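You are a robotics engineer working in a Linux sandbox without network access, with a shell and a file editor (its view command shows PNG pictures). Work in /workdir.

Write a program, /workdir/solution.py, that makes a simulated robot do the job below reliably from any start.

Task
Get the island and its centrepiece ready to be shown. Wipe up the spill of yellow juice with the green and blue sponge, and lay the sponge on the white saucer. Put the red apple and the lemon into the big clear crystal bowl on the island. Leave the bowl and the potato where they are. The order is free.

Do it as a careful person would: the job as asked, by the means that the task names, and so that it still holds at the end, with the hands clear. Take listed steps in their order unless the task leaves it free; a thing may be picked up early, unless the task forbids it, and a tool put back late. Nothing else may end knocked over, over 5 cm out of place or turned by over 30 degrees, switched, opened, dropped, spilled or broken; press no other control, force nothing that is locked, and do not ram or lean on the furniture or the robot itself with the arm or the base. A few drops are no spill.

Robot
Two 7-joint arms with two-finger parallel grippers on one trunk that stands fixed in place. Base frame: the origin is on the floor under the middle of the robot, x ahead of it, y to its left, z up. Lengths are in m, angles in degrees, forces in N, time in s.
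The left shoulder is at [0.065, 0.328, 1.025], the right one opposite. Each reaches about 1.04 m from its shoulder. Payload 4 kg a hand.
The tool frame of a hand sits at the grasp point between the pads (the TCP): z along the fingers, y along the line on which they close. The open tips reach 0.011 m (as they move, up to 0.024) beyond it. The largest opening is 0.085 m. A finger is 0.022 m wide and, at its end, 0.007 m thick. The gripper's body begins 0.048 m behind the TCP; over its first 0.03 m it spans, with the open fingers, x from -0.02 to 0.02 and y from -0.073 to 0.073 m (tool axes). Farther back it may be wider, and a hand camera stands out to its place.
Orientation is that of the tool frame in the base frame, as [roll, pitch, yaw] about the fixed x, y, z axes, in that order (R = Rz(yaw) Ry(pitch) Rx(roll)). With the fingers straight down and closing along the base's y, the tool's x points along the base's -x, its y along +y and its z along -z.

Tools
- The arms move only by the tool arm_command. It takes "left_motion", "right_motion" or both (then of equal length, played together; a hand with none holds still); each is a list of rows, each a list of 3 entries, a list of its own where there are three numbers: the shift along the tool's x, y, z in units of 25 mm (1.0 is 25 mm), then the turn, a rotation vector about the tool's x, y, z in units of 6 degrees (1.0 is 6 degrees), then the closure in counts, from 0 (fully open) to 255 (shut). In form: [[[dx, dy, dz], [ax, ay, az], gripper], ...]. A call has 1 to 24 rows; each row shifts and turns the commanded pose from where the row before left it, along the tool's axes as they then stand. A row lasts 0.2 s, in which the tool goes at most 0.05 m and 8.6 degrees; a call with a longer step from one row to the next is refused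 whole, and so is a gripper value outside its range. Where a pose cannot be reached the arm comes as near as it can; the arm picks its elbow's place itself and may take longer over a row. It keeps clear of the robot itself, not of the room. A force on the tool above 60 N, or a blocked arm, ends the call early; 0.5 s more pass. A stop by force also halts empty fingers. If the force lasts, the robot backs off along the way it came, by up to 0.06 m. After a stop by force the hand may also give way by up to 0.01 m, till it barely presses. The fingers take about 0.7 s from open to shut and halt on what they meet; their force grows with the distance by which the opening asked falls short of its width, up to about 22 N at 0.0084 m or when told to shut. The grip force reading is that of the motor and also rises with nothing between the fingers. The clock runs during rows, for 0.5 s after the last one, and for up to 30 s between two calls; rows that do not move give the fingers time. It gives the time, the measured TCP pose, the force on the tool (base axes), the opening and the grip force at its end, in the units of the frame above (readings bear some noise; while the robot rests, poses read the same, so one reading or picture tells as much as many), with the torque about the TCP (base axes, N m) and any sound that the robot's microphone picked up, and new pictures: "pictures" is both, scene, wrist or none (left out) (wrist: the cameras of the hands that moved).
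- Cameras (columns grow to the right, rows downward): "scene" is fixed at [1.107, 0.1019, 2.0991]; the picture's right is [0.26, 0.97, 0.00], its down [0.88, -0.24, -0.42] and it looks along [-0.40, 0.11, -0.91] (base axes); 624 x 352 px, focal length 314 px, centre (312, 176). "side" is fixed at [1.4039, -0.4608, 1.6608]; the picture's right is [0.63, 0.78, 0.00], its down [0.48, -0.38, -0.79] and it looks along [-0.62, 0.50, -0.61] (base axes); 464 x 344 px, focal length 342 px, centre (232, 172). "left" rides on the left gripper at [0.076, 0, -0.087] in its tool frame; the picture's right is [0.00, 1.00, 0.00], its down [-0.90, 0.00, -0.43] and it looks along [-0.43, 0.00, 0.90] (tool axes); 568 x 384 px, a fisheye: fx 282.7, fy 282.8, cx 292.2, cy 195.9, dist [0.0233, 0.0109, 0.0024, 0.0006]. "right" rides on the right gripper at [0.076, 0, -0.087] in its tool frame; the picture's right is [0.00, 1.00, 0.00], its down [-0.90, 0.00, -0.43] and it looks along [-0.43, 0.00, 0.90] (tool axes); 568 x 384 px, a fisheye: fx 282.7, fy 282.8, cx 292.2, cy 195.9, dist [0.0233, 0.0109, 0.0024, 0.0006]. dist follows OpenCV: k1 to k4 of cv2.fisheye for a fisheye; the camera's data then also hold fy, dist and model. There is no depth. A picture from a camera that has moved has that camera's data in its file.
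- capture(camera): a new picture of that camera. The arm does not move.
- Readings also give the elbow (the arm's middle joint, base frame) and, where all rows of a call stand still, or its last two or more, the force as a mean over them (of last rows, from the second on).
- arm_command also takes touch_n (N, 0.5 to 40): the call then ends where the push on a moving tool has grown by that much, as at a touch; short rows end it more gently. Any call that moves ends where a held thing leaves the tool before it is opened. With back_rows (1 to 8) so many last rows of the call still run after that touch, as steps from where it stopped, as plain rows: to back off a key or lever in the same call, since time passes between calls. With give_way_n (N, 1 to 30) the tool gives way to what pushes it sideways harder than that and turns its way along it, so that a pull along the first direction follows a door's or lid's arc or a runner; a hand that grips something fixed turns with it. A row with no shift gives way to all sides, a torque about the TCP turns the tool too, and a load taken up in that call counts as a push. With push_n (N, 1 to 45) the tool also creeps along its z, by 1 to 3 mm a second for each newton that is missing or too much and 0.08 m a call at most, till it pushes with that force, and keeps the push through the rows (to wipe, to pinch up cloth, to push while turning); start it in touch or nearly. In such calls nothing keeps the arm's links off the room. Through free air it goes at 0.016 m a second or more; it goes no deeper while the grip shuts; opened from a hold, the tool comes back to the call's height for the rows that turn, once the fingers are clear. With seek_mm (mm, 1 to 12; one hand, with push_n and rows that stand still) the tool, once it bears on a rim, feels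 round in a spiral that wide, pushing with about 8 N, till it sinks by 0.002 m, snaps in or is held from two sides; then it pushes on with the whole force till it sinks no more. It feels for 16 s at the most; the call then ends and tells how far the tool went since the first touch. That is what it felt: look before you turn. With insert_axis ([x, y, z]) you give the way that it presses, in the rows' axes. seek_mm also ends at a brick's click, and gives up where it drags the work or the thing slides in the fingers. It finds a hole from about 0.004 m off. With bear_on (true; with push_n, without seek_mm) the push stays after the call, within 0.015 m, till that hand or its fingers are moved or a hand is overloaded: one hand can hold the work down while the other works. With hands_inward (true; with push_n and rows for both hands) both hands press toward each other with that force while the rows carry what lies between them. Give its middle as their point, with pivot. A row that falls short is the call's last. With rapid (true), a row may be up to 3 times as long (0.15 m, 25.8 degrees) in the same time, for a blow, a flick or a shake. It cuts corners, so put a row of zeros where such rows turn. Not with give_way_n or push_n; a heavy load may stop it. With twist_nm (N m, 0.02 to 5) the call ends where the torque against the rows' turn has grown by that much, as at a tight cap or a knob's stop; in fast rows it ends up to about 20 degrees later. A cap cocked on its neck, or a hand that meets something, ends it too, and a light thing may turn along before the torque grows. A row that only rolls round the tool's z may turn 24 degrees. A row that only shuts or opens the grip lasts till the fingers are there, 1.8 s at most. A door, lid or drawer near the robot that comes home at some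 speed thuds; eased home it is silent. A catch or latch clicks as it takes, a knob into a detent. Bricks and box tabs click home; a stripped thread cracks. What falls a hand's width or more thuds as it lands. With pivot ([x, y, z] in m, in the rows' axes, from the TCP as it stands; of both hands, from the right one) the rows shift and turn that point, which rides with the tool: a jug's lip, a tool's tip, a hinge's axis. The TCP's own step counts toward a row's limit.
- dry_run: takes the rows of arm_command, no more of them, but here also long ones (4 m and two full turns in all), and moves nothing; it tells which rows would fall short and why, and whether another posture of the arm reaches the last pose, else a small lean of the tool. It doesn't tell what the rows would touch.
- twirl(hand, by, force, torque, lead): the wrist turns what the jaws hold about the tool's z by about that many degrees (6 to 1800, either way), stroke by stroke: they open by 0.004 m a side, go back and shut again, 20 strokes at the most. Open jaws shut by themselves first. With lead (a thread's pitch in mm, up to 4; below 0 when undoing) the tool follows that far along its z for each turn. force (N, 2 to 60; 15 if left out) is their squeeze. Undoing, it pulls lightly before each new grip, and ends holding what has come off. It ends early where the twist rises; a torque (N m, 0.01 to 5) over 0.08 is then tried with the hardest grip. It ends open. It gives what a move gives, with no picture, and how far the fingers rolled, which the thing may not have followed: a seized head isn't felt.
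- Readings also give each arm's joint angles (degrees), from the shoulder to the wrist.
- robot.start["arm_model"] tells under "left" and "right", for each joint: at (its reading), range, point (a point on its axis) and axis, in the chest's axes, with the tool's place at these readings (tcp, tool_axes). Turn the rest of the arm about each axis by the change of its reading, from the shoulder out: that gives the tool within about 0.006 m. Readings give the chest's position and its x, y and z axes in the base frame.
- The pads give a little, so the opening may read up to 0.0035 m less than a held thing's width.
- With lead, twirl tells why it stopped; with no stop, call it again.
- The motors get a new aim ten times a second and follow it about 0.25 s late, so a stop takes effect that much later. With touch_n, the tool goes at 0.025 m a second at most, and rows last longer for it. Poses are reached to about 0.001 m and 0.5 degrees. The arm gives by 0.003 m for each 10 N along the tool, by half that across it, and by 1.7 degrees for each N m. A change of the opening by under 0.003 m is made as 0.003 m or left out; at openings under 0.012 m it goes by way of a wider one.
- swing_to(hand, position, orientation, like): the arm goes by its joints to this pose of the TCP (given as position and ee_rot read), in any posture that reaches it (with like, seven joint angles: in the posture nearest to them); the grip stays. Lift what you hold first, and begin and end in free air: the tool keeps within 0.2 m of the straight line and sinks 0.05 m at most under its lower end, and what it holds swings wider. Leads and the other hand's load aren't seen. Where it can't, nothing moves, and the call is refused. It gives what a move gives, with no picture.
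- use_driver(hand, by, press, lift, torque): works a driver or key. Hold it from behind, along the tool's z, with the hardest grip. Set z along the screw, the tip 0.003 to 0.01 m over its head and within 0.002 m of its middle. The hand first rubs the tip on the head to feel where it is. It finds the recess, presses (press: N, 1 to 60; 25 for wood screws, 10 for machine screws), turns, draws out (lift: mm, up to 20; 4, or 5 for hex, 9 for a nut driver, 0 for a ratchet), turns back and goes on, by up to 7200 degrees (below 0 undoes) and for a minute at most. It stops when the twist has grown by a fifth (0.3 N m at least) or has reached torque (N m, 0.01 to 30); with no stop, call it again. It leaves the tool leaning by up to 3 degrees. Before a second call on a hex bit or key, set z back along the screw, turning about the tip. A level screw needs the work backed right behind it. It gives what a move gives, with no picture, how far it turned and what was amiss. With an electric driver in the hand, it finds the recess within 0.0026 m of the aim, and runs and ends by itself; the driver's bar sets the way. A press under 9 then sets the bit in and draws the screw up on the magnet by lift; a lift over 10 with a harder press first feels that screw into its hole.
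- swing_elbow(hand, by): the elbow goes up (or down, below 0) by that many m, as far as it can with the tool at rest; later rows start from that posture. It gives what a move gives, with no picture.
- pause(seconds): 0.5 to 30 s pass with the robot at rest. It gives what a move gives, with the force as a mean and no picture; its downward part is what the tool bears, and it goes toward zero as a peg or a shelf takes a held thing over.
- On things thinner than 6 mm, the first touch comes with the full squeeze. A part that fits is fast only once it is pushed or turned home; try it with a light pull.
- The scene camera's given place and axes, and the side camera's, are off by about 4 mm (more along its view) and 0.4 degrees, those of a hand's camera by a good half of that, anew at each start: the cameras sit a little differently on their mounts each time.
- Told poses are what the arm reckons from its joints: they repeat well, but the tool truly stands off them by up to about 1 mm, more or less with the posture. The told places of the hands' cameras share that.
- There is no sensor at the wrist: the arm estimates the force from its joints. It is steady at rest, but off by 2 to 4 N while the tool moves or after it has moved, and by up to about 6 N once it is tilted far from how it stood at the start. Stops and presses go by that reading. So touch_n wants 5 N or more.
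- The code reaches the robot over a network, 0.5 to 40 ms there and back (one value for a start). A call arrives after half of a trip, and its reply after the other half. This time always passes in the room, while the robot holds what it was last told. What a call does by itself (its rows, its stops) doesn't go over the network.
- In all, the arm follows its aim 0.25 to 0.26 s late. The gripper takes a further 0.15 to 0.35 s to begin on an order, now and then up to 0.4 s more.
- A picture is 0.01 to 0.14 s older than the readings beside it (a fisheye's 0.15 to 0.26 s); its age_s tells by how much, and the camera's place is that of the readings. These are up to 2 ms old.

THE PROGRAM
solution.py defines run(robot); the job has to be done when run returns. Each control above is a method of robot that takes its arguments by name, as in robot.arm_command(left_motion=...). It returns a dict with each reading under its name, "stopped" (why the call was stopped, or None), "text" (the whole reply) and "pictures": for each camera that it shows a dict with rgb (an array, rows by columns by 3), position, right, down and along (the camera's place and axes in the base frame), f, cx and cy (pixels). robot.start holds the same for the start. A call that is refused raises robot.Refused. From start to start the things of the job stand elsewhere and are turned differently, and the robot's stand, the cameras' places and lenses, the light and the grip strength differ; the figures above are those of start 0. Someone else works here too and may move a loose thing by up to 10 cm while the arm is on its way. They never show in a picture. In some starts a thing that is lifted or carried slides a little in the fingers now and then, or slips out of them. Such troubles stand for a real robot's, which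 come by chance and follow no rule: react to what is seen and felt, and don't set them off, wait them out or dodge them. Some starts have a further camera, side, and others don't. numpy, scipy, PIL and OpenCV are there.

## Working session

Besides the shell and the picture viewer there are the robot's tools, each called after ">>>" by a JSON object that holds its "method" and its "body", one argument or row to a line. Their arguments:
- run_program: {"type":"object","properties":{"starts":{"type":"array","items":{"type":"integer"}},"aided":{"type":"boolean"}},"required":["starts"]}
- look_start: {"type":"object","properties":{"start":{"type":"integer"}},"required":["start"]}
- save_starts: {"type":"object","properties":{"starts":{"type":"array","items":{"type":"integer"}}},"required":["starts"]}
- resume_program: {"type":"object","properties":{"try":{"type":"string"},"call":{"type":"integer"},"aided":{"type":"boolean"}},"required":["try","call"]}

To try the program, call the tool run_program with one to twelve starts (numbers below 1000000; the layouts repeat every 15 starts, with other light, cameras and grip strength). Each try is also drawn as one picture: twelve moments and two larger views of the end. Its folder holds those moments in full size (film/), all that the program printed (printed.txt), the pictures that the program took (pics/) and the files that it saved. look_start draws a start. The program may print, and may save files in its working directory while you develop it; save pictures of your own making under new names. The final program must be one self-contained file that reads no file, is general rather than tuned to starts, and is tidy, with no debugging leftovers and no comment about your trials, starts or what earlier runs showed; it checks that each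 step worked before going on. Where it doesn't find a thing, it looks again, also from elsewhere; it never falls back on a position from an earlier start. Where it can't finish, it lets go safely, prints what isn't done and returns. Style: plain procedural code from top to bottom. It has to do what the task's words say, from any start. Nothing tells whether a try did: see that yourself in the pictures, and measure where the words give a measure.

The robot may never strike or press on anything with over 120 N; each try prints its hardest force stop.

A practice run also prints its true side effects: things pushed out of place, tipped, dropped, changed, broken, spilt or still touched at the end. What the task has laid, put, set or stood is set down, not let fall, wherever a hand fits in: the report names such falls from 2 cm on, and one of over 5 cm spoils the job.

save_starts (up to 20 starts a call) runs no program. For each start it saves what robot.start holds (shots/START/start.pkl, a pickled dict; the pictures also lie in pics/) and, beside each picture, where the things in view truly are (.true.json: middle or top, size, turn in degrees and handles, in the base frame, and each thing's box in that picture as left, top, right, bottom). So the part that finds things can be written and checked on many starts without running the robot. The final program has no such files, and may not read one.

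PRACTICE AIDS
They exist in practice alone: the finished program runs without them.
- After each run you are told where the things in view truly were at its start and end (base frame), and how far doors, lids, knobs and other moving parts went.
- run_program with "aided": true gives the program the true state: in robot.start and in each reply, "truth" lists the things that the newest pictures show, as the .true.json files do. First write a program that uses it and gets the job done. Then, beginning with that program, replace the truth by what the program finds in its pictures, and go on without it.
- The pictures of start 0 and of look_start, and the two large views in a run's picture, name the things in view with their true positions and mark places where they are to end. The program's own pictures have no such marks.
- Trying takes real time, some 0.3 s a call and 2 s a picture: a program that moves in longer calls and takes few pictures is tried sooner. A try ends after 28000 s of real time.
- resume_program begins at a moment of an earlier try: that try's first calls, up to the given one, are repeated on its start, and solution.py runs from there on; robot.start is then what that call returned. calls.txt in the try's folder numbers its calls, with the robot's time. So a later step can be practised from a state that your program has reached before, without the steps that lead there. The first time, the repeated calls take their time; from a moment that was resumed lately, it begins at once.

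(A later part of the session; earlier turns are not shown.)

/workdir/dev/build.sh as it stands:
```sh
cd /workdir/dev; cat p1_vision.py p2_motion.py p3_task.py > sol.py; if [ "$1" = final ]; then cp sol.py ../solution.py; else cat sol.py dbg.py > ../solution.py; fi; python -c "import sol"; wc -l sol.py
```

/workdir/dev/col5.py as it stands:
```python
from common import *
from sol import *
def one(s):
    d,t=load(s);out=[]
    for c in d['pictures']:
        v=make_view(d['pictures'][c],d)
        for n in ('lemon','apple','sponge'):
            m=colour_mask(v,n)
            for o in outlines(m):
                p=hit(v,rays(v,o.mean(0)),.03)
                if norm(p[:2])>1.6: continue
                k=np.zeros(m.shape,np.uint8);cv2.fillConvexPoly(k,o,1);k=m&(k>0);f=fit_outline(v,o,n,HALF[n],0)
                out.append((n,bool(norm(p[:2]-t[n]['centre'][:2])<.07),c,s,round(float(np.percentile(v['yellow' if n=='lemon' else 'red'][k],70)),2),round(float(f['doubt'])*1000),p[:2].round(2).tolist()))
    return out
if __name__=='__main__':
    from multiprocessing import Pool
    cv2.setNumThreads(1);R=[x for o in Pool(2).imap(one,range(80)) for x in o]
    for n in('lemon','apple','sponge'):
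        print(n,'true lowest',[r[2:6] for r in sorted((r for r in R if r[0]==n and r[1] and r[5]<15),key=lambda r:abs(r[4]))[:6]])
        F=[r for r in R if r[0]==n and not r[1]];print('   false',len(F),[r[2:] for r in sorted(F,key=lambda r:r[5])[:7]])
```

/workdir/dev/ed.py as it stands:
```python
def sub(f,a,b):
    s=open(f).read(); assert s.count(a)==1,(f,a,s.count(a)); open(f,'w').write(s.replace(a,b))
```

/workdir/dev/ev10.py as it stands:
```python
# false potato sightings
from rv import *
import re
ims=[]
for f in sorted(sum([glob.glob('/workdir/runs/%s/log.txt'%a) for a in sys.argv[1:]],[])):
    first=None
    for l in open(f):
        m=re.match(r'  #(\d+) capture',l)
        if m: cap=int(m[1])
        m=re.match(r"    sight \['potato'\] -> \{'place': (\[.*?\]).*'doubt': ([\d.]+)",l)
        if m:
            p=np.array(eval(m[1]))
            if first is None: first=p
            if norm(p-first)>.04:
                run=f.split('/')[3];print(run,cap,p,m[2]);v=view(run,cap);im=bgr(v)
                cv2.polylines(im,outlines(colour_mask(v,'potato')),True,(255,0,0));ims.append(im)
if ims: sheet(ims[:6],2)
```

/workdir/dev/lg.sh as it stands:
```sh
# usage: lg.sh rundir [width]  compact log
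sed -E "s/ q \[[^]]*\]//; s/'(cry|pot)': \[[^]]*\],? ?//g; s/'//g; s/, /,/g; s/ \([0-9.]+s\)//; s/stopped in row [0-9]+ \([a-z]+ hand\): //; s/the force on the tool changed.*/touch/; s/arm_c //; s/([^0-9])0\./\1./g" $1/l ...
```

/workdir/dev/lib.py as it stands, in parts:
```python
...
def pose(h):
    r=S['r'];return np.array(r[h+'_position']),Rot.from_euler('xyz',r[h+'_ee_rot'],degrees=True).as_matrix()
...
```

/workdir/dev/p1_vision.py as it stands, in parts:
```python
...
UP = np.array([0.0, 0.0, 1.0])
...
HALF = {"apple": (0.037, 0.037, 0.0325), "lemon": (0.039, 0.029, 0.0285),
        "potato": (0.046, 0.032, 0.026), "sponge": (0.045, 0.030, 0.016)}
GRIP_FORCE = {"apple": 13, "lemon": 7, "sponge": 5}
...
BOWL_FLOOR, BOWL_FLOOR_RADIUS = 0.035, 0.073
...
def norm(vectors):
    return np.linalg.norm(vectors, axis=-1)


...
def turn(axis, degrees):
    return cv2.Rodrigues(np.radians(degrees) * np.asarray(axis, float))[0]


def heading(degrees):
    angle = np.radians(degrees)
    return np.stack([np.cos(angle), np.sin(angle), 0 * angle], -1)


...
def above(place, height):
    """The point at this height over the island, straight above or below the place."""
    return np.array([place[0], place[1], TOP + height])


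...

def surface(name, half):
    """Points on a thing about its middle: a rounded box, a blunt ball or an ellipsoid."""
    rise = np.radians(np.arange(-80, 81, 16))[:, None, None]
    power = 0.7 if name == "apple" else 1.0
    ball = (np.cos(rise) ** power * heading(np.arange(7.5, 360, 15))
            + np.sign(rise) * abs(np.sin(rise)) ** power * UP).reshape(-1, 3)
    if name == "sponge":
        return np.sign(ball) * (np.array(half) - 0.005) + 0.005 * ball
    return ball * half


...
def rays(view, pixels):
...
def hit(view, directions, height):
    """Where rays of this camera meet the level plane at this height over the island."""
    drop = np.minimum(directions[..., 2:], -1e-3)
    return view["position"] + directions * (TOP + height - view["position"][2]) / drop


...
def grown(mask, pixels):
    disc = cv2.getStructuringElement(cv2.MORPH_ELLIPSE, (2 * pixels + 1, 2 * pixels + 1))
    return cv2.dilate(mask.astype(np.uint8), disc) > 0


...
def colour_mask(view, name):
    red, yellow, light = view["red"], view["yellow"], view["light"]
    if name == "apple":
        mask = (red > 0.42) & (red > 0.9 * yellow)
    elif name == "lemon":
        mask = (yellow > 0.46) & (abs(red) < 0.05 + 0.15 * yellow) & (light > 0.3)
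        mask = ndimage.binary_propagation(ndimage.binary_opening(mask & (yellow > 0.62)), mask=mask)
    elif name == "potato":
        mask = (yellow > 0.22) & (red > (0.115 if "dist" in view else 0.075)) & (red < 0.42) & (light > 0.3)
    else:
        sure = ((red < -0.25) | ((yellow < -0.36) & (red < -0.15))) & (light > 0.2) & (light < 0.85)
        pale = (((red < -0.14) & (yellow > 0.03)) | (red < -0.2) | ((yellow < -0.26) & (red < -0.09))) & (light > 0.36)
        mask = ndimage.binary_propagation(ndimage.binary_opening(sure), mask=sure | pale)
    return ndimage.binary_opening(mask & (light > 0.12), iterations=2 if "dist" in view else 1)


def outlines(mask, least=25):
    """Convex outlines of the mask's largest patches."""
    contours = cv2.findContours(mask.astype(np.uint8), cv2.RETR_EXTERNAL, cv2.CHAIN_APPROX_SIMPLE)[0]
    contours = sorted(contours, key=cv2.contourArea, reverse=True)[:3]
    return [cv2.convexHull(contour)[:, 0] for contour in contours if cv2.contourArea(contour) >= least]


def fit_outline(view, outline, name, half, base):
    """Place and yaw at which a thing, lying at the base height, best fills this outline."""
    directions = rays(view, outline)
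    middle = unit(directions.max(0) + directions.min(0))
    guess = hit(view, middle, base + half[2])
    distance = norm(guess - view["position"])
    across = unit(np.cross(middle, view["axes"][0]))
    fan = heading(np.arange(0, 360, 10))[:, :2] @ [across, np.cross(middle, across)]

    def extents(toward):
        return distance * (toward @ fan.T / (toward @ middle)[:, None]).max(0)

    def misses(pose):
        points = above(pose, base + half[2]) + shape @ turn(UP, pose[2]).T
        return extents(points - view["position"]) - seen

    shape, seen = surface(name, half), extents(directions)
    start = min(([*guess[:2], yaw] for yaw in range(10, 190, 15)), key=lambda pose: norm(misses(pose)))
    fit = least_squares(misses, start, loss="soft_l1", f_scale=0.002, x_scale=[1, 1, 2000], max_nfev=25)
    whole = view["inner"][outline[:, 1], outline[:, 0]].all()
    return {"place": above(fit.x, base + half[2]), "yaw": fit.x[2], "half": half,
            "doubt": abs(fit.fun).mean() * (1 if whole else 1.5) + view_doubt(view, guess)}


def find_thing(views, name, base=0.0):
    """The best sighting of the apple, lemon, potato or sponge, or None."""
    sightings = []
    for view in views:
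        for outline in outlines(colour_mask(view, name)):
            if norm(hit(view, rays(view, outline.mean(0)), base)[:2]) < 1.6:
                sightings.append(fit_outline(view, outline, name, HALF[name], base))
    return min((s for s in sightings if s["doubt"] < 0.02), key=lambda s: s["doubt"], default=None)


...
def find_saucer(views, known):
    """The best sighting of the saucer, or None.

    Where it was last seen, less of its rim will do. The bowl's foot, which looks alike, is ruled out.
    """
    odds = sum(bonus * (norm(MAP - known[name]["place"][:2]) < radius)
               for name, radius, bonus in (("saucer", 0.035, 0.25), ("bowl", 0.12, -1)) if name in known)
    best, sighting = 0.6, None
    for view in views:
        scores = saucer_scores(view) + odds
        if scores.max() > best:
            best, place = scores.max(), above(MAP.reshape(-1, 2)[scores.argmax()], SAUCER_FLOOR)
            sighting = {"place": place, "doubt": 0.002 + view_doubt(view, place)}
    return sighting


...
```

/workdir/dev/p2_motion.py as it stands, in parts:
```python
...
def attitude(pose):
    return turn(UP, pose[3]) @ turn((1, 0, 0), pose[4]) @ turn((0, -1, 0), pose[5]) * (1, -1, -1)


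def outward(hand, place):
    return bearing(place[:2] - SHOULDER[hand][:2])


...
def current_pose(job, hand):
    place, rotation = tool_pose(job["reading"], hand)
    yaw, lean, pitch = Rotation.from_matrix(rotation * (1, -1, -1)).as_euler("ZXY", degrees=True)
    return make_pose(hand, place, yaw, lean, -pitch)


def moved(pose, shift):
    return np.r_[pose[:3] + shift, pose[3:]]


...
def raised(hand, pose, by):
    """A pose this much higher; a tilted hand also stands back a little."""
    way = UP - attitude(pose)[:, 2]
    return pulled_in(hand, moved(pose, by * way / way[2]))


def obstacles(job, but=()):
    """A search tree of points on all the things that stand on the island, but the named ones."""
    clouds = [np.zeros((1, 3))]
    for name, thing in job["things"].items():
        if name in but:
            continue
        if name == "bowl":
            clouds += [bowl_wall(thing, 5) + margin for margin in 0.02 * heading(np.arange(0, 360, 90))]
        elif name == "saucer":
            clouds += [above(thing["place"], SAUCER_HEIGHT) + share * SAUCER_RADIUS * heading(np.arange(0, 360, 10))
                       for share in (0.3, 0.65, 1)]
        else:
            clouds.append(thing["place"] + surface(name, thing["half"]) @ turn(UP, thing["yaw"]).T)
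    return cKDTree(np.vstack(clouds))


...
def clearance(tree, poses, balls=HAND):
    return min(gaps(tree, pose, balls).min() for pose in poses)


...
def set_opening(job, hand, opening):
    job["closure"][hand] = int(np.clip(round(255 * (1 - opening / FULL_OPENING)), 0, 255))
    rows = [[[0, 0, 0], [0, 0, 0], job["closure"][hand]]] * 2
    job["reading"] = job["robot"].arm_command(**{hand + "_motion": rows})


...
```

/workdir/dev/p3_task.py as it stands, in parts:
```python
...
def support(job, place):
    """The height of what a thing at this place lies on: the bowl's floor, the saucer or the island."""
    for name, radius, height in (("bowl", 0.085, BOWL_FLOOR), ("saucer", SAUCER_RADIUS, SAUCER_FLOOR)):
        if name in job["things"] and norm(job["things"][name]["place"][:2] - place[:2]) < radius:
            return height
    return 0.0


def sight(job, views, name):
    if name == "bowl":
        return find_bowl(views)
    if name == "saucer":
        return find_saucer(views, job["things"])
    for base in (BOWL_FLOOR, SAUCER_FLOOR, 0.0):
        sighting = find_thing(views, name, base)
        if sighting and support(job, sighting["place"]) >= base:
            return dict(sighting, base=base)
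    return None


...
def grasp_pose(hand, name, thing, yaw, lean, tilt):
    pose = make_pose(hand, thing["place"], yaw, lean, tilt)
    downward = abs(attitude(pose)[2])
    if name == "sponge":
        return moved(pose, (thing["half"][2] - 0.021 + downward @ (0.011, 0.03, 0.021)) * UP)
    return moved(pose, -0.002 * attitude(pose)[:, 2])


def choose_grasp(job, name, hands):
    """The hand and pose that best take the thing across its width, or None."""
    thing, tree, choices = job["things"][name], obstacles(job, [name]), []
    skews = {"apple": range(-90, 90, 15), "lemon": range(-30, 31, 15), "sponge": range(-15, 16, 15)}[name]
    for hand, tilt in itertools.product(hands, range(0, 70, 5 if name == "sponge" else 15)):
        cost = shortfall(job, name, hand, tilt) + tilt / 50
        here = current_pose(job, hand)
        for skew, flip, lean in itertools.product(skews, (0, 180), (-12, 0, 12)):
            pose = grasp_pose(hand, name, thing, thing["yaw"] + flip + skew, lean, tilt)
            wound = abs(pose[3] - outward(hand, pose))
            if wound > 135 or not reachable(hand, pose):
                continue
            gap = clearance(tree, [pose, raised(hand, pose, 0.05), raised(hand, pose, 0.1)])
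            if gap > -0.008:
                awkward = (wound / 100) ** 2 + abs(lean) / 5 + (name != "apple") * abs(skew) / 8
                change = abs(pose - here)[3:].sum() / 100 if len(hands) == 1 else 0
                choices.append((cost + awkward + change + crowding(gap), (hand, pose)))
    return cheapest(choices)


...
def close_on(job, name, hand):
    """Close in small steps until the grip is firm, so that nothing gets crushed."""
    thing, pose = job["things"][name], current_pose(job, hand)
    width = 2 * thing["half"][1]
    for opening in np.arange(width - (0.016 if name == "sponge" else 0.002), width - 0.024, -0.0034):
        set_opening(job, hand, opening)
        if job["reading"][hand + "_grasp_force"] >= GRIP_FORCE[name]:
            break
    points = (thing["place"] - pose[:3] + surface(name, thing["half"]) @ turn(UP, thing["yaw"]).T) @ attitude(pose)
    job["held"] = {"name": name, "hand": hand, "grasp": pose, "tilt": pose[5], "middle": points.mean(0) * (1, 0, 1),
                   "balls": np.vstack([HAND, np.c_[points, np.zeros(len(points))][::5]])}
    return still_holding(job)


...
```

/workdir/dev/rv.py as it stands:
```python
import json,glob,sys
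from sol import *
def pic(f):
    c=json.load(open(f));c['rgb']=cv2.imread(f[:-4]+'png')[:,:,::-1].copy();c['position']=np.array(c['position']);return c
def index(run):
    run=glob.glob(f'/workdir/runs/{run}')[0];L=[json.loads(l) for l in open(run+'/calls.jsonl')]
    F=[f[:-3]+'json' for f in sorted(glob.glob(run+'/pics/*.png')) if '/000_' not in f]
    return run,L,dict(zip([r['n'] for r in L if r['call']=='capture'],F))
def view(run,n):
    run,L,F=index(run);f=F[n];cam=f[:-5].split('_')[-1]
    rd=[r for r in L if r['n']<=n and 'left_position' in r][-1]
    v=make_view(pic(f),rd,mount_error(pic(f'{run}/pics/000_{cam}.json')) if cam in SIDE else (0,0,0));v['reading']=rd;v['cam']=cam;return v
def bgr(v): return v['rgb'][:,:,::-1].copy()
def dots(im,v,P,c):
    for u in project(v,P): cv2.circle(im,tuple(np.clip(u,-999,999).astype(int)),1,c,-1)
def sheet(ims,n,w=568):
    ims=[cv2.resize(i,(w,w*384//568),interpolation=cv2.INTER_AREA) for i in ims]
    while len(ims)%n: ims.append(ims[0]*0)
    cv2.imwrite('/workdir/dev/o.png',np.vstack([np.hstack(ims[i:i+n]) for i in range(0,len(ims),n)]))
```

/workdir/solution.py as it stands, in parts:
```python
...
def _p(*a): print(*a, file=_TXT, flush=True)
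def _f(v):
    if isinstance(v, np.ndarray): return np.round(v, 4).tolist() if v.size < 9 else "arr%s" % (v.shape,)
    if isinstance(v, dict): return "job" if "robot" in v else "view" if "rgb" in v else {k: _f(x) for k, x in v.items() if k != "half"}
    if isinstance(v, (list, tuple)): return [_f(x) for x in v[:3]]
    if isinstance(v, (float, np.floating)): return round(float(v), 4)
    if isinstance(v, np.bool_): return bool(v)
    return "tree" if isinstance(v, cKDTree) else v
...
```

View /workdir/dev/o.png

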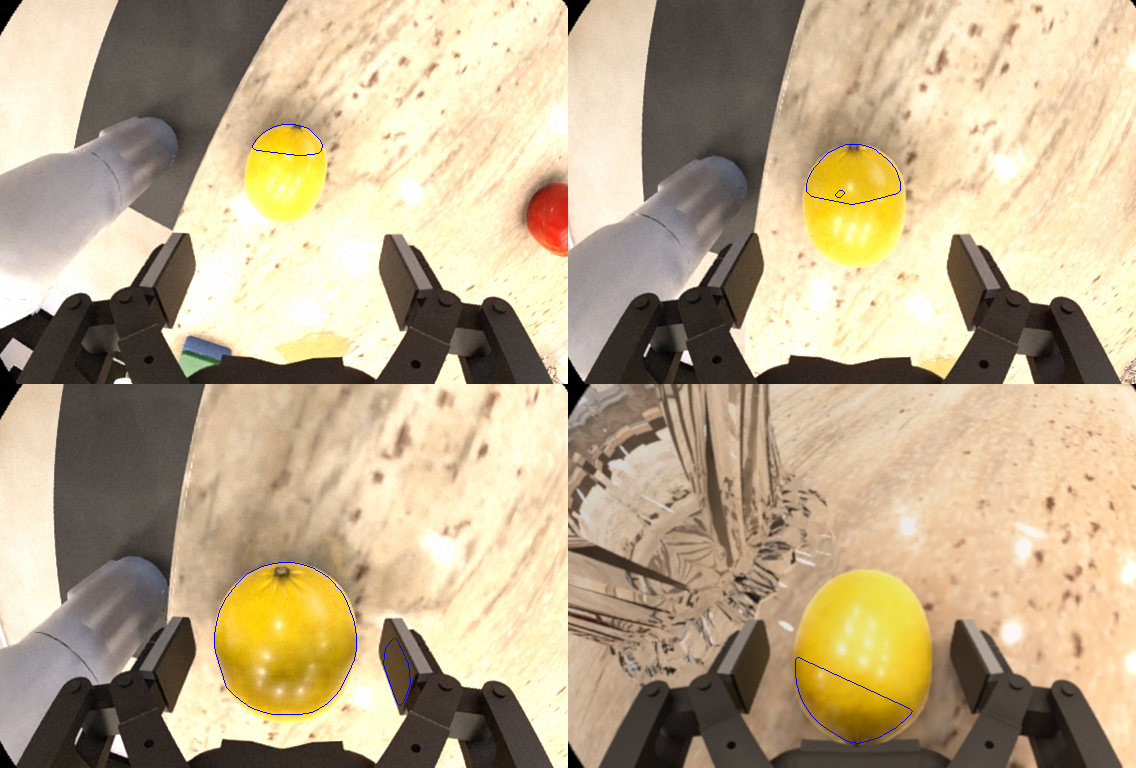

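```bash
cd /workdir/dev
python - <<'EOF'
from ed import sub
f='p1_vision.py'
sub(f,'''(red < 0.42) & (light > 0.3)
''','''(red < 0.42) & (light > 0.3)
        mask &= view["open"] & ~grown(colour_mask(view, "lemon"), 2)
''')
f='p3_task.py'
sub(f,'("bowl", 0.085, BOWL_FLOOR)','("bowl", BOWL_FLOOR_RADIUS, BOWL_FLOOR)')
sub(f,'"lemon": range(-30, 31, 15)','"lemon": range(-45, 46, 15)')
sub(f,'''            gap = clearance(tree, [pose, raised(hand, pose, 0.05), raised(hand, pose, 0.1)])
''','''            hover = raised(hand, pose, 0.1)
            approach = [moved(hover, -back * heading(outward(hand, hover))) for back in (0.1, 0.05, 0)]
            gap = clearance(tree, approach + [(hover + pose) / 2, pose])
''')
sub(f,'''    width = 2 * thing["half"][1]
    for opening in np.arange(width - (0.016 if name == "sponge" else 0.002), width - 0.024, -0.0034):
        set_opening(job, hand, opening)
        if job["reading"][hand + "_grasp_force"] >= GRIP_FORCE[name]:
            break
    points = (thing["place"] - pose[:3] + surface(name, thing["half"]) @ turn(UP, thing["yaw"]).T) @ attitude(pose)
''','''    points = (thing["place"] - pose[:3] + surface(name) @ turn(UP, thing["yaw"]).T) @ attitude(pose)
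    width = 2 * HALF[name][1]
    first = width - 0.016 if name == "sponge" else np.ptp(points[:, 1]) - 0.0015
    for opening in np.arange(first, width - 0.024, -0.0034):
        set_opening(job, hand, opening)
        if job["reading"][hand + "_grasp_force"] >= GRIP_FORCE[name]:
            break
''')
sub(f,'thing["half"][2] - 0.021','HALF[name][2] - 0.021')
sub('p2_motion.py','surface(name, thing["half"])','surface(name)')
f='p1_vision.py'
sub(f,'def surface(name, half):','def surface(name):')
sub(f,'np.array(half) - 0.005','np.array(HALF[name]) - 0.005')
sub(f,'return ball * half','return ball * HALF[name]')
sub(f,'def fit_outline(view, outline, name, half, base):','def fit_outline(view, outline, name, base):')
sub(f,'''    directions = rays(view, outline)
    middle''','''    directions, height = rays(view, outline), base + HALF[name][2]
    middle''')
sub(f,'hit(view, middle, base + half[2])','hit(view, middle, height)')
sub(f,'above(pose, base + half[2])','above(pose, height)')
sub(f,'surface(name, half), extents','surface(name), extents')
sub(f,'''above(fit.x, base + half[2]), "yaw": fit.x[2], "half": half,''','''above(fit.x, height), "yaw": fit.x[2], "base": base,''')
sub(f,'name, HALF[name], base))','name, base))')
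sub('p3_task.py','return dict(sighting, base=base)','return sighting')
EOF
sed -i 's/HALF\[n\],0)/0)/' col5.py; grep -n '"half"\|half' p?_*.py | grep -v old; sh build.sh; python ev10.py '011*' '012*' '010_start13' 010_start14 010_start9
cat > fault.py <<'EOF'


# ================= development only: fault injection (aided practice runs)
def _faults(robot, mode):
    rng = np.random.default_rng(int(robot.start["pictures"]["scene"]["rgb"].sum()) % 100003)
    g = globals()
    if "noside" in mode: robot.start["pictures"].pop("side", None)
    if "blind" in mode:
        blind = set(rng.choice(["lemon", "apple", "sponge", "saucer", "spill", "bowl"], 2, replace=False).tolist()); _EV.append("blind:" + ",".join(blind))
        s0, f0 = sight, find_spill
        g["sight"] = lambda job, views, name: None if name in blind and "dist" not in views[0] else s0(job, views, name)
        g["find_spill"] = lambda views, near=None: None if "spill" in blind and "dist" not in views[0] else f0(views, near)
    if "shift" in mode:
        p0, l0, done = pick_up, lay_on_saucer, set()
        def nudge(job, name):
            if name not in done:
                done.add(name); d = rng.uniform(.06, .1) * heading(rng.uniform(0, 360)); _p("FAULT shift", name, _f(d))
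                job["things"][name] = dict(job["things"][name], place=job["things"][name]["place"] + d, yaw=rng.uniform(0, 180))
        def pu(job, name): nudge(job, name); return p0(job, name)
        def ls(job): nudge(job, "saucer"); return l0(job)
        g["pick_up"], g["lay_on_saucer"] = pu, ls
    if "drop" in mode:
        m0 = move; left = {"lemon": 1, "apple": 1, "sponge": int(rng.integers(1, 4))}
        def mv(job, hand, poses, stride=0.03, **o):
            h = job["held"]
            if h and h["hand"] == hand and len(poses) > 3 and stride == 0.03 and norm(poses[-1][:3] - current_pose(job, hand)[:3]) > .1:
                left[h["name"]] -= 1
                if left[h["name"]] == 0:
                    r = job["robot"]
                    class Once:
                        def arm_command(s, **k):
                            rows = k[hand + "_motion"]; i = int(rng.integers(1, max(2, len(rows) - 3)))
                            c = max(0, job["closure"][hand] - 75); job["closure"][hand] = c
                            out = dict(r.arm_command(**{hand + "_motion": rows[:i] + [x[:2] + [c] for x in rows[i:i + 4]]})); out["stopped"] = "dropped"; _p("FAULT drop", h["name"], i); return out
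                    job["robot"] = Once(); res = m0(job, hand, poses, stride); job["robot"] = r; return res
            return m0(job, hand, poses, stride, **o)
        g["move"] = mv
    if "relay" in mode:
        c0, used = choose_grasp, set()
        def cg(job, name, hands):
            r = c0(job, name, hands)
            if len(hands) == 2 and name not in used and r:
                used.add(name); return c0(job, name, [h for h in hands if h != r[0]]) or r
            return r
        g["choose_grasp"] = cg
_run2 = run
def run(robot):
    _faults(robot, _MODE); _run2(robot)
EOF
cat > fb.sh <<'EOF'
cd /workdir/dev; sh build.sh; cat fault.py >> ../solution.py; echo "_MODE = '$1'" >> ../solution.py
EOF
sh fb.sh "noside drop"
```

```text
1020 sol.py
010_start13 51 [ 0.5627 -0.0097  0.951 ] 0.0072
010_start14 48 [ 0.4012 -0.4208  0.951 ] 0.0157
010_start14 50 [ 0.3999 -0.4233  0.951 ] 0.0194
011_start29 7 [ 0.2357 -0.1984  0.951 ] 0.0193
011_start29 9 [ 0.2355 -0.2012  0.951 ] 0.0146
011_start29 11 [ 0.2348 -0.2031  0.951 ] 0.0051
012_start104 33 [ 0.8239 -0.3338  0.951 ] 0.0169
1020 sol.py
```

>>> {"method": "run_program", "body": {
  "starts": [120,121,122,123,124,125,127,129],
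  "aided": true
}}

```text
start 120: the program ran to its end; ended at 302 s after 121 calls; force stops 0; side effects: none; picture: runs/013_start120/film.png
truly, at the start (base frame, m): sponge middle [0.649, 0.157, 0.941]; saucer middle [1.003, -0.112, 0.935], turned 72.0 degrees; apple middle [0.573, 0.298, 0.958], turned -90.0 degrees; crystal bowl middle [0.933, 0.41, 1.07], turned -146.0 degrees; lemon middle [0.354, 0.265, 0.953], turned 66.0 degrees
truly, at the end (base frame, m): sponge middle [1.005, -0.108, 0.952]; saucer middle [1.003, -0.112, 0.935], turned 72.0 degrees; apple middle [0.913, 0.387, 1.002], turned -125.0 degrees; crystal bowl middle [0.933, 0.41, 1.07], turned -146.0 degrees; lemon middle [0.975, 0.432, 0.989], turned -153.0 degrees
The island is ready.
3 cams L! L A! A S! w S

start 121: the program ran to its end; ended at 304 s after 125 calls; force stops 0; side effects: none; picture: runs/013_start121/film.png
truly, at the start (base frame, m): sponge middle [0.289, 0.139, 0.941]; saucer middle [0.303, -0.172, 0.935], turned -16.0 degrees; apple middle [0.424, 0.46, 0.958], turned 157.0 degrees; crystal bowl middle [1.0, 0.18, 1.07], turned 169.0 degrees; lemon middle [0.524, 0.399, 0.953], turned -93.0 degrees; potato middle [0.578, -0.09, 0.951], turned -180.0 degrees
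truly, at the end (base frame, m): sponge middle [0.303, -0.169, 0.952]; saucer middle [0.303, -0.172, 0.935], turned -16.0 degrees; apple middle [0.973, 0.166, 0.999], turned 77.0 degrees; crystal bowl middle [1.0, 0.18, 1.07], turned 169.0 degrees; lemon middle [1.046, 0.184, 0.987], turned 143.0 degrees
The island is ready.
3 cams L! L A! A S! w S

start 122: the program ran to its end; ended at 275 s after 118 calls; force stops 0; side effects: none; picture: runs/013_start122/film.png
truly, at the start (base frame, m): sponge middle [0.3, 0.223, 0.941]; saucer middle [0.399, -0.068, 0.935], turned -78.0 degrees; apple middle [0.456, 0.511, 0.958], turned 158.0 degrees; crystal bowl middle [1.0, 0.18, 1.07], turned 169.0 degrees; lemon middle [0.351, 0.401, 0.953], turned -113.0 degrees; potato middle [0.567, -0.09, 0.951], turned -180.0 degrees
truly, at the end (base frame, m): sponge middle [0.398, -0.066, 0.952]; saucer middle [0.399, -0.068, 0.935], turned -78.0 degrees; apple middle [0.988, 0.142, 0.994], turned -139.0 degrees; crystal bowl middle [1.0, 0.18, 1.07], turned 169.0 degrees; lemon middle [1.045, 0.18, 0.989], turned 138.0 degrees
The island is ready.
3 cams L! L A! A w S! w S

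start 123: the program ran to its end; ended at 273 s after 117 calls; force stops 0; side effects: none; picture: runs/013_start123/film.png
truly, at the start (base frame, m): sponge middle [0.501, -0.518, 0.941]; saucer middle [0.325, -0.739, 0.935], turned -162.0 degrees; apple middle [0.267, -0.195, 0.958], turned -64.0 degrees; crystal bowl middle [0.95, -0.37, 1.07], turned 169.0 degrees; lemon middle [0.574, -0.046, 0.953], turned -138.0 degrees; potato middle [0.563, -0.64, 0.951], turned -180.0 degrees
truly, at the end (base frame, m): sponge middle [0.324, -0.738, 0.952]; saucer middle [0.325, -0.739, 0.935], turned -162.0 degrees; apple middle [0.923, -0.367, 0.999], turned -1.0 degrees; crystal bowl middle [0.95, -0.37, 1.07], turned 169.0 degrees; lemon middle [0.996, -0.371, 0.993], turned 154.0 degrees
The island is ready.
3 cams L! L A! A! S! w S

start 124: the program ran to its end; ended at 295 s after 122 calls; force stops 0; side effects: none; picture: runs/013_start124/film.png
truly, at the start (base frame, m): sponge middle [0.259, -0.345, 0.941]; saucer middle [0.225, -0.817, 0.935], turned -91.0 degrees; apple middle [0.233, -0.203, 0.958], turned -155.0 degrees; crystal bowl middle [0.95, -0.37, 1.07], turned 169.0 degrees; lemon middle [0.431, -0.171, 0.953], turned 53.0 degrees; potato middle [0.533, -0.64, 0.951], turned -180.0 degrees
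truly, at the end (base frame, m): sponge middle [0.224, -0.814, 0.952]; saucer middle [0.225, -0.817, 0.935], turned -91.0 degrees; apple middle [0.945, -0.412, 0.998], turned 71.0 degrees; crystal bowl middle [0.95, -0.37, 1.07], turned 169.0 degrees; lemon middle [0.977, -0.355, 0.988], turned -2.0 degrees
The right arm keeps its posture: it found no way there; nothing moved
The island is ready.
3 cams L! L A! A w S! w S

start 125: the program ran to its end; ended at 299 s after 127 calls; force stops 0; side effects: none; picture: runs/013_start125/film.png
truly, at the start (base frame, m): sponge middle [0.491, -0.107, 0.941]; saucer middle [0.82, -0.346, 0.935], turned 71.0 degrees; apple middle [0.416, 0.033, 0.958], turned -72.0 degrees; crystal bowl middle [0.933, 0.41, 1.07], turned -146.0 degrees; lemon middle [0.478, 0.165, 0.953], turned -32.0 degrees
truly, at the end (base frame, m): sponge middle [0.818, -0.347, 0.952]; saucer middle [0.82, -0.346, 0.935], turned 71.0 degrees; apple middle [0.903, 0.409, 1.0], turned -2.0 degrees; crystal bowl middle [0.933, 0.41, 1.07], turned -146.0 degrees; lemon middle [0.971, 0.424, 0.99], turned -17.0 degrees
The island is ready.
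3 cams L! L A! A w S! S

start 127: the program ran to its end; ended at 317 s after 130 calls; force stops 0; side effects: none; picture: runs/013_start127/film.png
truly, at the start (base frame, m): sponge middle [0.441, -0.109, 0.941]; saucer middle [0.674, -0.287, 0.935], turned -29.0 degrees; apple middle [0.642, 0.28, 0.958], turned 4.0 degrees; crystal bowl middle [1.0, 0.18, 1.07], turned 169.0 degrees; lemon middle [0.416, 0.323, 0.953], turned -149.0 degrees
truly, at the end (base frame, m): sponge middle [0.672, -0.285, 0.952]; saucer middle [0.674, -0.287, 0.935], turned -29.0 degrees; apple middle [1.005, 0.143, 0.993], turned 115.0 degrees; crystal bowl middle [1.0, 0.18, 1.07], turned 169.0 degrees; lemon middle [1.044, 0.195, 0.991], turned 158.0 degrees
The island is ready.
3 cams L! L A! A w S! w S

start 129: the program ran to its end; ended at 305 s after 121 calls; force stops 0; side effects: none; picture: runs/013_start129/film.png
truly, at the start (base frame, m): sponge middle [0.857, -0.049, 0.941]; saucer middle [1.007, -0.153, 0.935], turned 102.0 degrees; apple middle [0.298, 0.161, 0.958], turned 92.0 degrees; crystal bowl middle [0.933, 0.41, 1.07], turned -146.0 degrees; lemon middle [0.577, 0.378, 0.953], turned 95.0 degrees
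truly, at the end (base frame, m): sponge middle [1.013, -0.151, 0.952]; saucer middle [1.007, -0.153, 0.935], turned 102.0 degrees; apple middle [0.909, 0.395, 1.001], turned 136.0 degrees; crystal bowl middle [0.933, 0.41, 1.07], turned -146.0 degrees; lemon middle [0.97, 0.434, 0.989], turned 40.0 degrees
The island is ready.
3 cams L! L A! A w S! w S
```

```bash
cd /workdir/dev; cat > ev11.py <<'EOF'
# re-run the potato finder on all open-hand pictures
from rv import *
import os
def one(run):
    run=os.path.basename(run);R,L,F=index(run);first=None;o=[];k=0
    for n in F:
        rd=[r for r in L if r['n']<=n and 'left_position' in r][-1]
        if min(rd['left_gripper_width'],rd['right_gripper_width'])<.066: continue
        s=find_thing([view(run,n)],'potato')
        if s:
            k+=1
            if first is None: first=s['place']
            if norm(s['place']-first)>.05: o.append((n,F[n][-10:-5],s['place'][:2].round(2).tolist(),round(float(s['doubt']),4)))
    return run,k,o
if __name__=='__main__':
    from multiprocessing import Pool
    cv2.setNumThreads(1)
    for r in Pool(2).imap(one,sorted(sum([glob.glob('/workdir/runs/'+a) for a in sys.argv[1:]],[]))):
        if r[2] or not r[1]: print(r)
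EOF
time python ev11.py '010*' '011*' '012*'
```

```text
('010_start10', 6, [(37, 'right', [1.13, -0.13], 0.0174)])
('010_start8', 6, [(71, 'right', [0.63, -1.16], 0.0172)])
('012_start113', 7, [(73, 'right', [0.63, -1.16], 0.0168)])
real	0m25.218s
user	0m45.194s
sys	0m3.024s
```

```bash
cd /workdir; sh dev/lg.sh runs/013_start123 170| awk '/handle \[apple\]/{c++} c==1' | tail -32; grep -n "^  #" runs/013_start124/log.txt | grep -v capture | awk '{print}' | sed -E 's/F \[[^]]*\]//; s/w 0.*q/q/' | awk -F'q \\[' '{split($2,a,","); if (a[3]>50||a[3]<-50||$0~/swing/) print}' | cut -c1-150 | head -30
```

```text
choose_grasp [apple] -> [right,[.6542,-.3709,.9595,-49.5925,.0,.0]]
  #58 r n6 g0 T t148.9 [.654,-.37,1.01] [-50.0,.0,.0] F [-1.8,-2.4,.3] w .0848 .1 
  #59 capture right {spo: [.501,-.518,.941],sau: [.325,-.739,.935],app: [.652,-.369,.96],lem: [.997,-.377,.992],}
    sight [sponge] -> {place: [.5035,-.5117,.941],yaw: 19.3111,base: .0,doubt: .0103}
    sight [apple] -> {place: [.654,-.3703,.9575],yaw: 51.6541,base: .0,doubt: .0028}
choose_grasp [apple] -> [right,[.654,-.3703,.9595,-53.3459,.0,.0]]
  #60 r n6 g0 T t152.4 [.654,-.37,.958] [-53.0,.0,-.0] F [.1,-.2,1.3] w .0848 .0 
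  #61 capture right {spo: [.501,-.518,.941],sau: [.325,-.739,.935],app: [.652,-.369,.96],lem: [.997,-.377,.992],}
    sight [apple] -> {place: [.6549,-.3699,.9575],yaw: 37.3597,base: .0,doubt: .0042}
reach_round [apple,right] -> True
  #62 r n2 g39  t154.4 [.654,-.37,.96] [-53.0,.0,-.0] F [-.9,-.9,3.1] w .08 37.5 
close_on [apple,right] -> True
  #63 r n6 g39  t156.2 [.654,-.371,1.019] [-53.0,.0,-.0] F [-1.3,.2,-2.3] w .08 37.3 
pick_up [apple] -> True
  #64 r n21 g39  t160.9 [.681,-.359,1.235] [-3.0,.0,55.0] F [-1.6,-1.8,-3.1] w .08 36.5 
  #65 capture scene {spo: [.501,-.518,.941],sau: [.325,-.739,.935],app: [.68,-.359,1.234],lem: [.997,-.377,.992],}
find_bowl [] -> {place: [.9462,-.3709,.925],yaw: 168.8548,score: .6901,doubt: .0078}
  #66 capture right {spo: [.501,-.518,.941],sau: [.325,-.739,.935],app: [.68,-.359,1.234],lem: [.997,-.377,.992],}
    bowl now {place: [.9514,-.3717,.925],yaw: 168.8423,score: .2769,doubt: .0051}
lowest_pose [] -> [.9493,-.4067,1.0152,.2034,-29.1934,36.9946]
  #67 r n13 g39  t167.5 [.908,-.391,1.235] [.0,-29.0,48.0] F [.9,-.6,-3.1] w .08 36.9 
  #68 capture right {spo: [.501,-.518,.941],sau: [.325,-.739,.935],app: [.908,-.392,1.233],lem: [.997,-.377,.992]}
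    bowl now {place: [.9508,-.3707,.925],yaw: 169.0807,score: .2175,doubt: .0037}
lowest_pose [] -> [.9487,-.4059,1.0151,.7611,-29.4068,36.632]
  #69 r n2 g39  t169.7 [.908,-.391,1.235] [1.0,-29.0,47.0] F [.8,.3,-2.1] w .08 37.3 
  #70 r n24 g39 T t179.2 [.946,-.405,1.032] [1.0,-30.0,37.0] F [-.2,.0,-4.0] w .08 37.1 STOP touch
  #71 r n2 g0  t180.3 [.946,-.404,1.032] [1.0,-30.0,37.0] F [.1,1.1,-1.1] w .0852 .2 
  #72 r n22 g0  t185.4 [.907,-.393,1.236] [1.0,-29.0,48.0] F [.7,-.9,-2.0] w .0852 .0 
  #73 capture right {spo: [.501,-.518,.941],sau: [.325,-.739,.935],app: [.923,-.367,.999],lem: [.996,-.371,.993]}
    sight [lemon] -> {place: [.9993,-.3717,.9885],yaw: 157.608,base: .035,doubt: .004}
  #74 r n9 g0  t188.1 [.681,-.358,1.234] [-3.0,.0,55.0] F [1.0,-.6,-2.2] w .0852 .0 
put_in_bowl [] -> False
1:  #1 swing l n0 g  t8.3 [0.126, 0.704, 1.15] [80.0, -0.0, -0.0]  q [-82, 9, -2, 77, 0, 94, 0] 
2:  #2 swing r n0 g  t16.7 [0.126, -0.704, 1.149] [-80.0, 0.0, -0.0]  q [-80, 9, 1, 78, 0, 94, 0] 
68:  #29 arm_c r n18 g107  t77.8 [0.673, -0.362, 1.234] [-3.0, 0.0, 55.0]  q [56, 12, 74, 91, 146, -34, -152] 
74:  #32 arm_c r n15 g107  t86.3 [0.936, -0.357, 1.234] [-4.0, 1.0, 55.0]  q [7, 57, 88, 14, 96, -66, -176] 
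78:  #34 arm_c r n2 g107  t88.8 [0.936, -0.356, 1.236] [-4.0, 1.0, 55.0]  q [6, 57, 87, 13, 95, -67, -176] 
79:  #35 arm_c r n24 g107 T t99.4 [0.981, -0.372, 0.996] [-4.0, 1.0, 44.0]  q [2, 73, 84, 10, 94, -62, -176] 
80:  #36 arm_c r n2 g48  t101.5 [0.982, -0.372, 0.995] [-4.0, 1.0, 44.0]  q [3, 73, 84, 10, 94, -62, -176] 
81:  #37 arm_c r n24 g48  t106.8 [0.934, -0.356, 1.235] [-4.0, 1.0, 55.0]  q [6, 56, 86, 13, 97, -67, -176] 
84:  #39 arm_c r n10 g48  t109.7 [0.673, -0.364, 1.234] [-3.0, 0.0, 55.0]  q [58, 36, 108, 91, 104, -61, -128] 
88:  #40 arm_c r n2 g0  t111.8 [0.674, -0.364, 1.234] [-3.0, 0.0, 55.0]  q [58, 36, 108, 91, 104, -61, -128] 
89:  #41 arm_c r n12 g0  t114.7 [0.479, -0.353, 1.106] [-3.0, 0.0, -0.0]  q [46, 39, 99, 80, 140, -104, -139] 
90:  #42 arm_c r n14 g0  t118.4 [0.226, -0.209, 1.058] [39.0, -0.0, 0.0]  q [123, 38, 139, 117, 156, -93, -120] 
95:  #44 arm_c r n6 g0 T t122.1 [0.233, -0.202, 1.01] [40.0, 0.0, -0.0]  q [122, 37, 132, 124, 153, -84, -120] 
100:  #46 arm_c r n6 g0 T t125.5 [0.23, -0.203, 0.959] [32.0, 0.0, -0.0]  q [121, 35, 125, 132, 150, -73, -129] 
105:  #48 arm_c r n2 g39  t127.1 [0.231, -0.203, 0.959] [32.0, -0.0, -0.0]  q [121, 36, 125, 132, 150, -73, -129] 
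106:  #49 arm_c r n2 g49  t128.2 [0.231, -0.203, 0.96] [32.0, -0.0, -0.0]  q [121, 36, 125, 132, 150, -73, -129] 
108:  #50 arm_c r n6 g49  t129.9 [0.231, -0.203, 1.02] [32.0, -0.0, -0.0]  q [125, 36, 133, 123, 155, -84, -131] 
110:  #51 arm_c r n11 g0  t132.7 [0.397, -0.078, 1.104] [37.0, -0.0, -0.0]  q [87, 35, 92, 80, 145, -99, -144] 
114:  #52 arm_c r n6 g0  t134.4 [0.397, -0.079, 1.105] [37.0, 0.0, 0.0]  q [86, 35, 92, 80, 145, -100, -143] 
115:  #53 swing r n0 g  t146.5 [0.397, -0.079, 1.105] [37.0, 0.0, 0.0]  q [36, 15, -1, 78, 0, 87, 0] 
117:  #55 arm_c r n8 g0  t154.0 [0.126, -0.704, 1.151] [-80.0, -0.0, 0.0]  q [-39, 11, 52, 79, -8, 94, 10] 
128:  #57 arm_c r n7 g0  t159.9 [0.134, -0.743, 1.105] [-80.0, 0.0, -0.0]  q [-45, 18, 51, 80, -14, 89, 14] 
129:  #58 swing r n0 g  t162.9 [0.133, -0.743, 1.105] [-80.0, -0.0, -0.0]  q [-80, 15, 0, 78, 0, 87, 0] 
```

```bash
cd /workdir/dev; python - <<'EOF'
from rv import *
v=view('013_start123',73);im=bgr(v);O=outlines(colour_mask(v,'apple'));cv2.polylines(im,O,True,(255,0,0))
print([fit_outline(v,o,'apple',.035) for o in O])
sheet([im,bgr(view('013_start123',61))],2)
EOF
```

```text
[{'place': array([ 0.9381049 , -0.34659997,  0.9925    ]), 'yaw': np.float64(49.3268431830222), 'base': 0.035, 'doubt': np.float64(0.025412113835939484)}]
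```

View /workdir/dev/o.png

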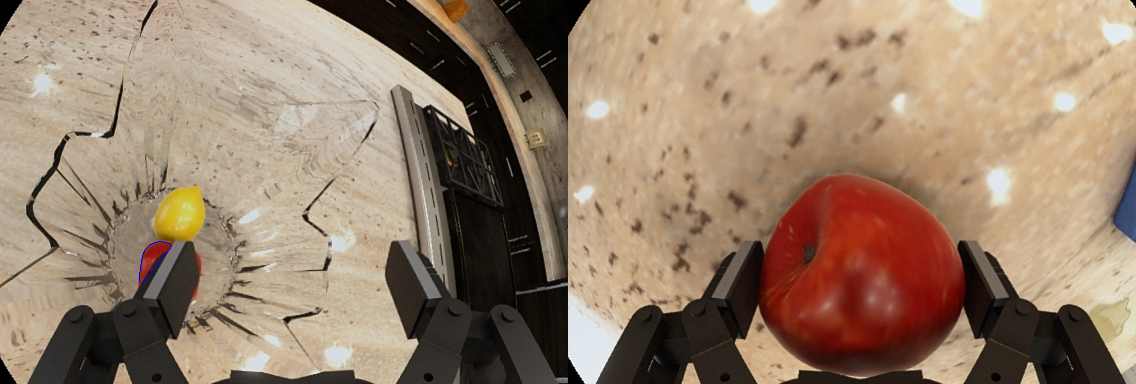

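```bash
cd /workdir/dev; python - <<'EOF'
from ed import sub
sub('p3_task.py','np.ptp(points[:, 1]) - 0.0015','np.ptp(points[:, 1]) + 0.005')
EOF
sh fb.sh "noside shift"
```

```text
1020 sol.py
```

>>> {"method": "run_program", "body": {
  "starts": [135,136,138,139,141,144,146,148],
  "aided": true
}}

```text
start 135: the program ran to its end; ended at 213 s after 87 calls; force stops 0; side effects: none; picture: runs/014_start135/film.png
truly, at the start (base frame, m): sponge middle [0.649, 0.157, 0.941]; saucer middle [1.003, -0.112, 0.935], turned 72.0 degrees; apple middle [0.573, 0.298, 0.958], turned -90.0 degrees; crystal bowl middle [0.933, 0.41, 1.07], turned -146.0 degrees; lemon middle [0.354, 0.265, 0.953], turned 66.0 degrees
truly, at the end (base frame, m): sponge middle [1.001, -0.11, 0.952]; saucer middle [1.003, -0.112, 0.935], turned 72.0 degrees; apple middle [0.909, 0.4, 0.999], turned -64.0 degrees; crystal bowl middle [0.934, 0.411, 1.07], turned -146.0 degrees; lemon middle [0.968, 0.435, 0.99], turned 30.0 degrees
The island is ready.
3 cams L A w S

start 136: the program ran to its end; ended at 194 s after 82 calls; force stops 0; side effects: none; picture: runs/014_start136/film.png
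truly, at the start (base frame, m): sponge middle [0.289, 0.139, 0.941]; saucer middle [0.303, -0.172, 0.935], turned -16.0 degrees; apple middle [0.424, 0.46, 0.958], turned 157.0 degrees; crystal bowl middle [1.0, 0.18, 1.07], turned 169.0 degrees; lemon middle [0.524, 0.399, 0.953], turned -93.0 degrees; potato middle [0.578, -0.09, 0.951], turned -180.0 degrees
truly, at the end (base frame, m): sponge middle [0.307, -0.169, 0.952]; saucer middle [0.303, -0.172, 0.935], turned -16.0 degrees; apple middle [0.996, 0.149, 0.997], turned 69.0 degrees; crystal bowl middle [1.0, 0.18, 1.07], turned 169.0 degrees; lemon middle [1.043, 0.202, 0.993], turned 160.0 degrees
The island is ready.
3 cams L A w S

start 138: the program ran to its end; ended at 190 s after 83 calls; force stops 0; side effects: none; picture: runs/014_start138/film.png
truly, at the start (base frame, m): sponge middle [0.501, -0.518, 0.941]; saucer middle [0.325, -0.739, 0.935], turned -162.0 degrees; apple middle [0.267, -0.195, 0.958], turned -64.0 degrees; crystal bowl middle [0.95, -0.37, 1.07], turned 169.0 degrees; lemon middle [0.574, -0.046, 0.953], turned -138.0 degrees; potato middle [0.563, -0.64, 0.951], turned -180.0 degrees
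truly, at the end (base frame, m): sponge middle [0.325, -0.737, 0.952]; saucer middle [0.325, -0.739, 0.935], turned -162.0 degrees; apple middle [0.933, -0.409, 1.002], turned -88.0 degrees; crystal bowl middle [0.95, -0.37, 1.07], turned 169.0 degrees; lemon middle [0.993, -0.369, 0.99], turned 155.0 degrees
The island is ready.
3 cams L A w S

start 139: the program ran to its end; ended at 194 s after 84 calls; force stops 0; side effects: none; picture: runs/014_start139/film.png
truly, at the start (base frame, m): sponge middle [0.259, -0.345, 0.941]; saucer middle [0.225, -0.817, 0.935], turned -91.0 degrees; apple middle [0.233, -0.203, 0.958], turned -155.0 degrees; crystal bowl middle [0.95, -0.37, 1.07], turned 169.0 degrees; lemon middle [0.431, -0.171, 0.953], turned 53.0 degrees; potato middle [0.533, -0.64, 0.951], turned -180.0 degrees
truly, at the end (base frame, m): sponge middle [0.226, -0.812, 0.952]; saucer middle [0.225, -0.817, 0.935], turned -91.0 degrees; apple middle [0.923, -0.395, 0.996], turned -92.0 degrees; crystal bowl middle [0.95, -0.37, 1.07], turned 169.0 degrees; lemon middle [0.99, -0.366, 0.989], turned -23.0 degrees
The island is ready.
3 cams L A w S

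start 141: the program ran to its end; ended at 208 s after 88 calls; force stops 0; side effects: none; picture: runs/014_start141/film.png
truly, at the start (base frame, m): sponge middle [0.533, -0.08, 0.941]; saucer middle [0.366, -0.168, 0.935], turned 11.0 degrees; apple middle [0.566, 0.495, 0.958], turned 170.0 degrees; crystal bowl middle [1.0, 0.18, 1.07], turned 169.0 degrees; lemon middle [0.595, 0.314, 0.953], turned 104.0 degrees; potato middle [0.65, -0.147, 0.951], turned -180.0 degrees
truly, at the end (base frame, m): sponge middle [0.362, -0.169, 0.952]; saucer middle [0.366, -0.168, 0.935], turned 11.0 degrees; apple middle [0.99, 0.142, 0.997], turned 22.0 degrees; crystal bowl middle [1.0, 0.18, 1.07], turned 169.0 degrees; lemon middle [1.042, 0.185, 0.989], turned 140.0 degrees
The island is ready.
3 cams L A w S

start 144: the program ran to its end; ended at 234 s after 98 calls; force stops 0; side effects: none; picture: runs/014_start144/film.png
truly, at the start (base frame, m): sponge middle [0.857, -0.049, 0.941]; saucer middle [1.007, -0.153, 0.935], turned 102.0 degrees; apple middle [0.298, 0.161, 0.958], turned 92.0 degrees; crystal bowl middle [0.933, 0.41, 1.07], turned -146.0 degrees; lemon middle [0.577, 0.378, 0.953], turned 95.0 degrees
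truly, at the end (base frame, m): sponge middle [1.011, -0.15, 0.952]; saucer middle [1.007, -0.153, 0.935], turned 102.0 degrees; apple middle [0.898, 0.43, 0.997], turned 109.0 degrees; crystal bowl middle [0.933, 0.41, 1.07], turned -146.0 degrees; lemon middle [0.972, 0.423, 0.991], turned -160.0 degrees
The right arm keeps its posture: it found no way there; nothing moved
The island is ready.
3 cams L A w S

start 146: the program ran to its end; ended at 237 s after 103 calls; force stops 0; side effects: none; picture: runs/014_start146/film.png
truly, at the start (base frame, m): sponge middle [0.318, -0.063, 0.941]; saucer middle [0.459, -0.287, 0.935], turned 82.0 degrees; apple middle [0.331, 0.184, 0.958], turned -89.0 degrees; crystal bowl middle [1.0, 0.18, 1.07], turned 169.0 degrees; lemon middle [0.508, 0.535, 0.953], turned 38.0 degrees; potato middle [0.527, -0.09, 0.951], turned -180.0 degrees
truly, at the end (base frame, m): sponge middle [0.458, -0.287, 0.952]; saucer middle [0.459, -0.287, 0.935], turned 82.0 degrees; apple middle [0.992, 0.142, 0.998], turned -118.0 degrees; crystal bowl middle [1.0, 0.18, 1.07], turned 169.0 degrees; lemon middle [1.042, 0.183, 0.99], turned -34.0 degrees
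The island is ready.
3 cams L! L A w S

start 148: the program ran to its end; ended at 211 s after 89 calls; force stops 0; side effects: none; picture: runs/014_start148/film.png
truly, at the start (base frame, m): sponge middle [0.484, -0.158, 0.941]; saucer middle [0.766, -0.422, 0.935], turned 35.0 degrees; apple middle [0.418, 0.107, 0.958], turned 32.0 degrees; crystal bowl middle [0.933, 0.41, 1.07], turned -146.0 degrees; lemon middle [0.287, 0.129, 0.953], turned -58.0 degrees
truly, at the end (base frame, m): sponge middle [0.764, -0.42, 0.952]; saucer middle [0.766, -0.422, 0.935], turned 35.0 degrees; apple middle [0.896, 0.42, 0.999], turned 113.0 degrees; crystal bowl middle [0.933, 0.41, 1.07], turned -146.0 degrees; lemon middle [0.968, 0.434, 0.99], turned 28.0 degrees
The island is ready.
3 cams L A w S
```

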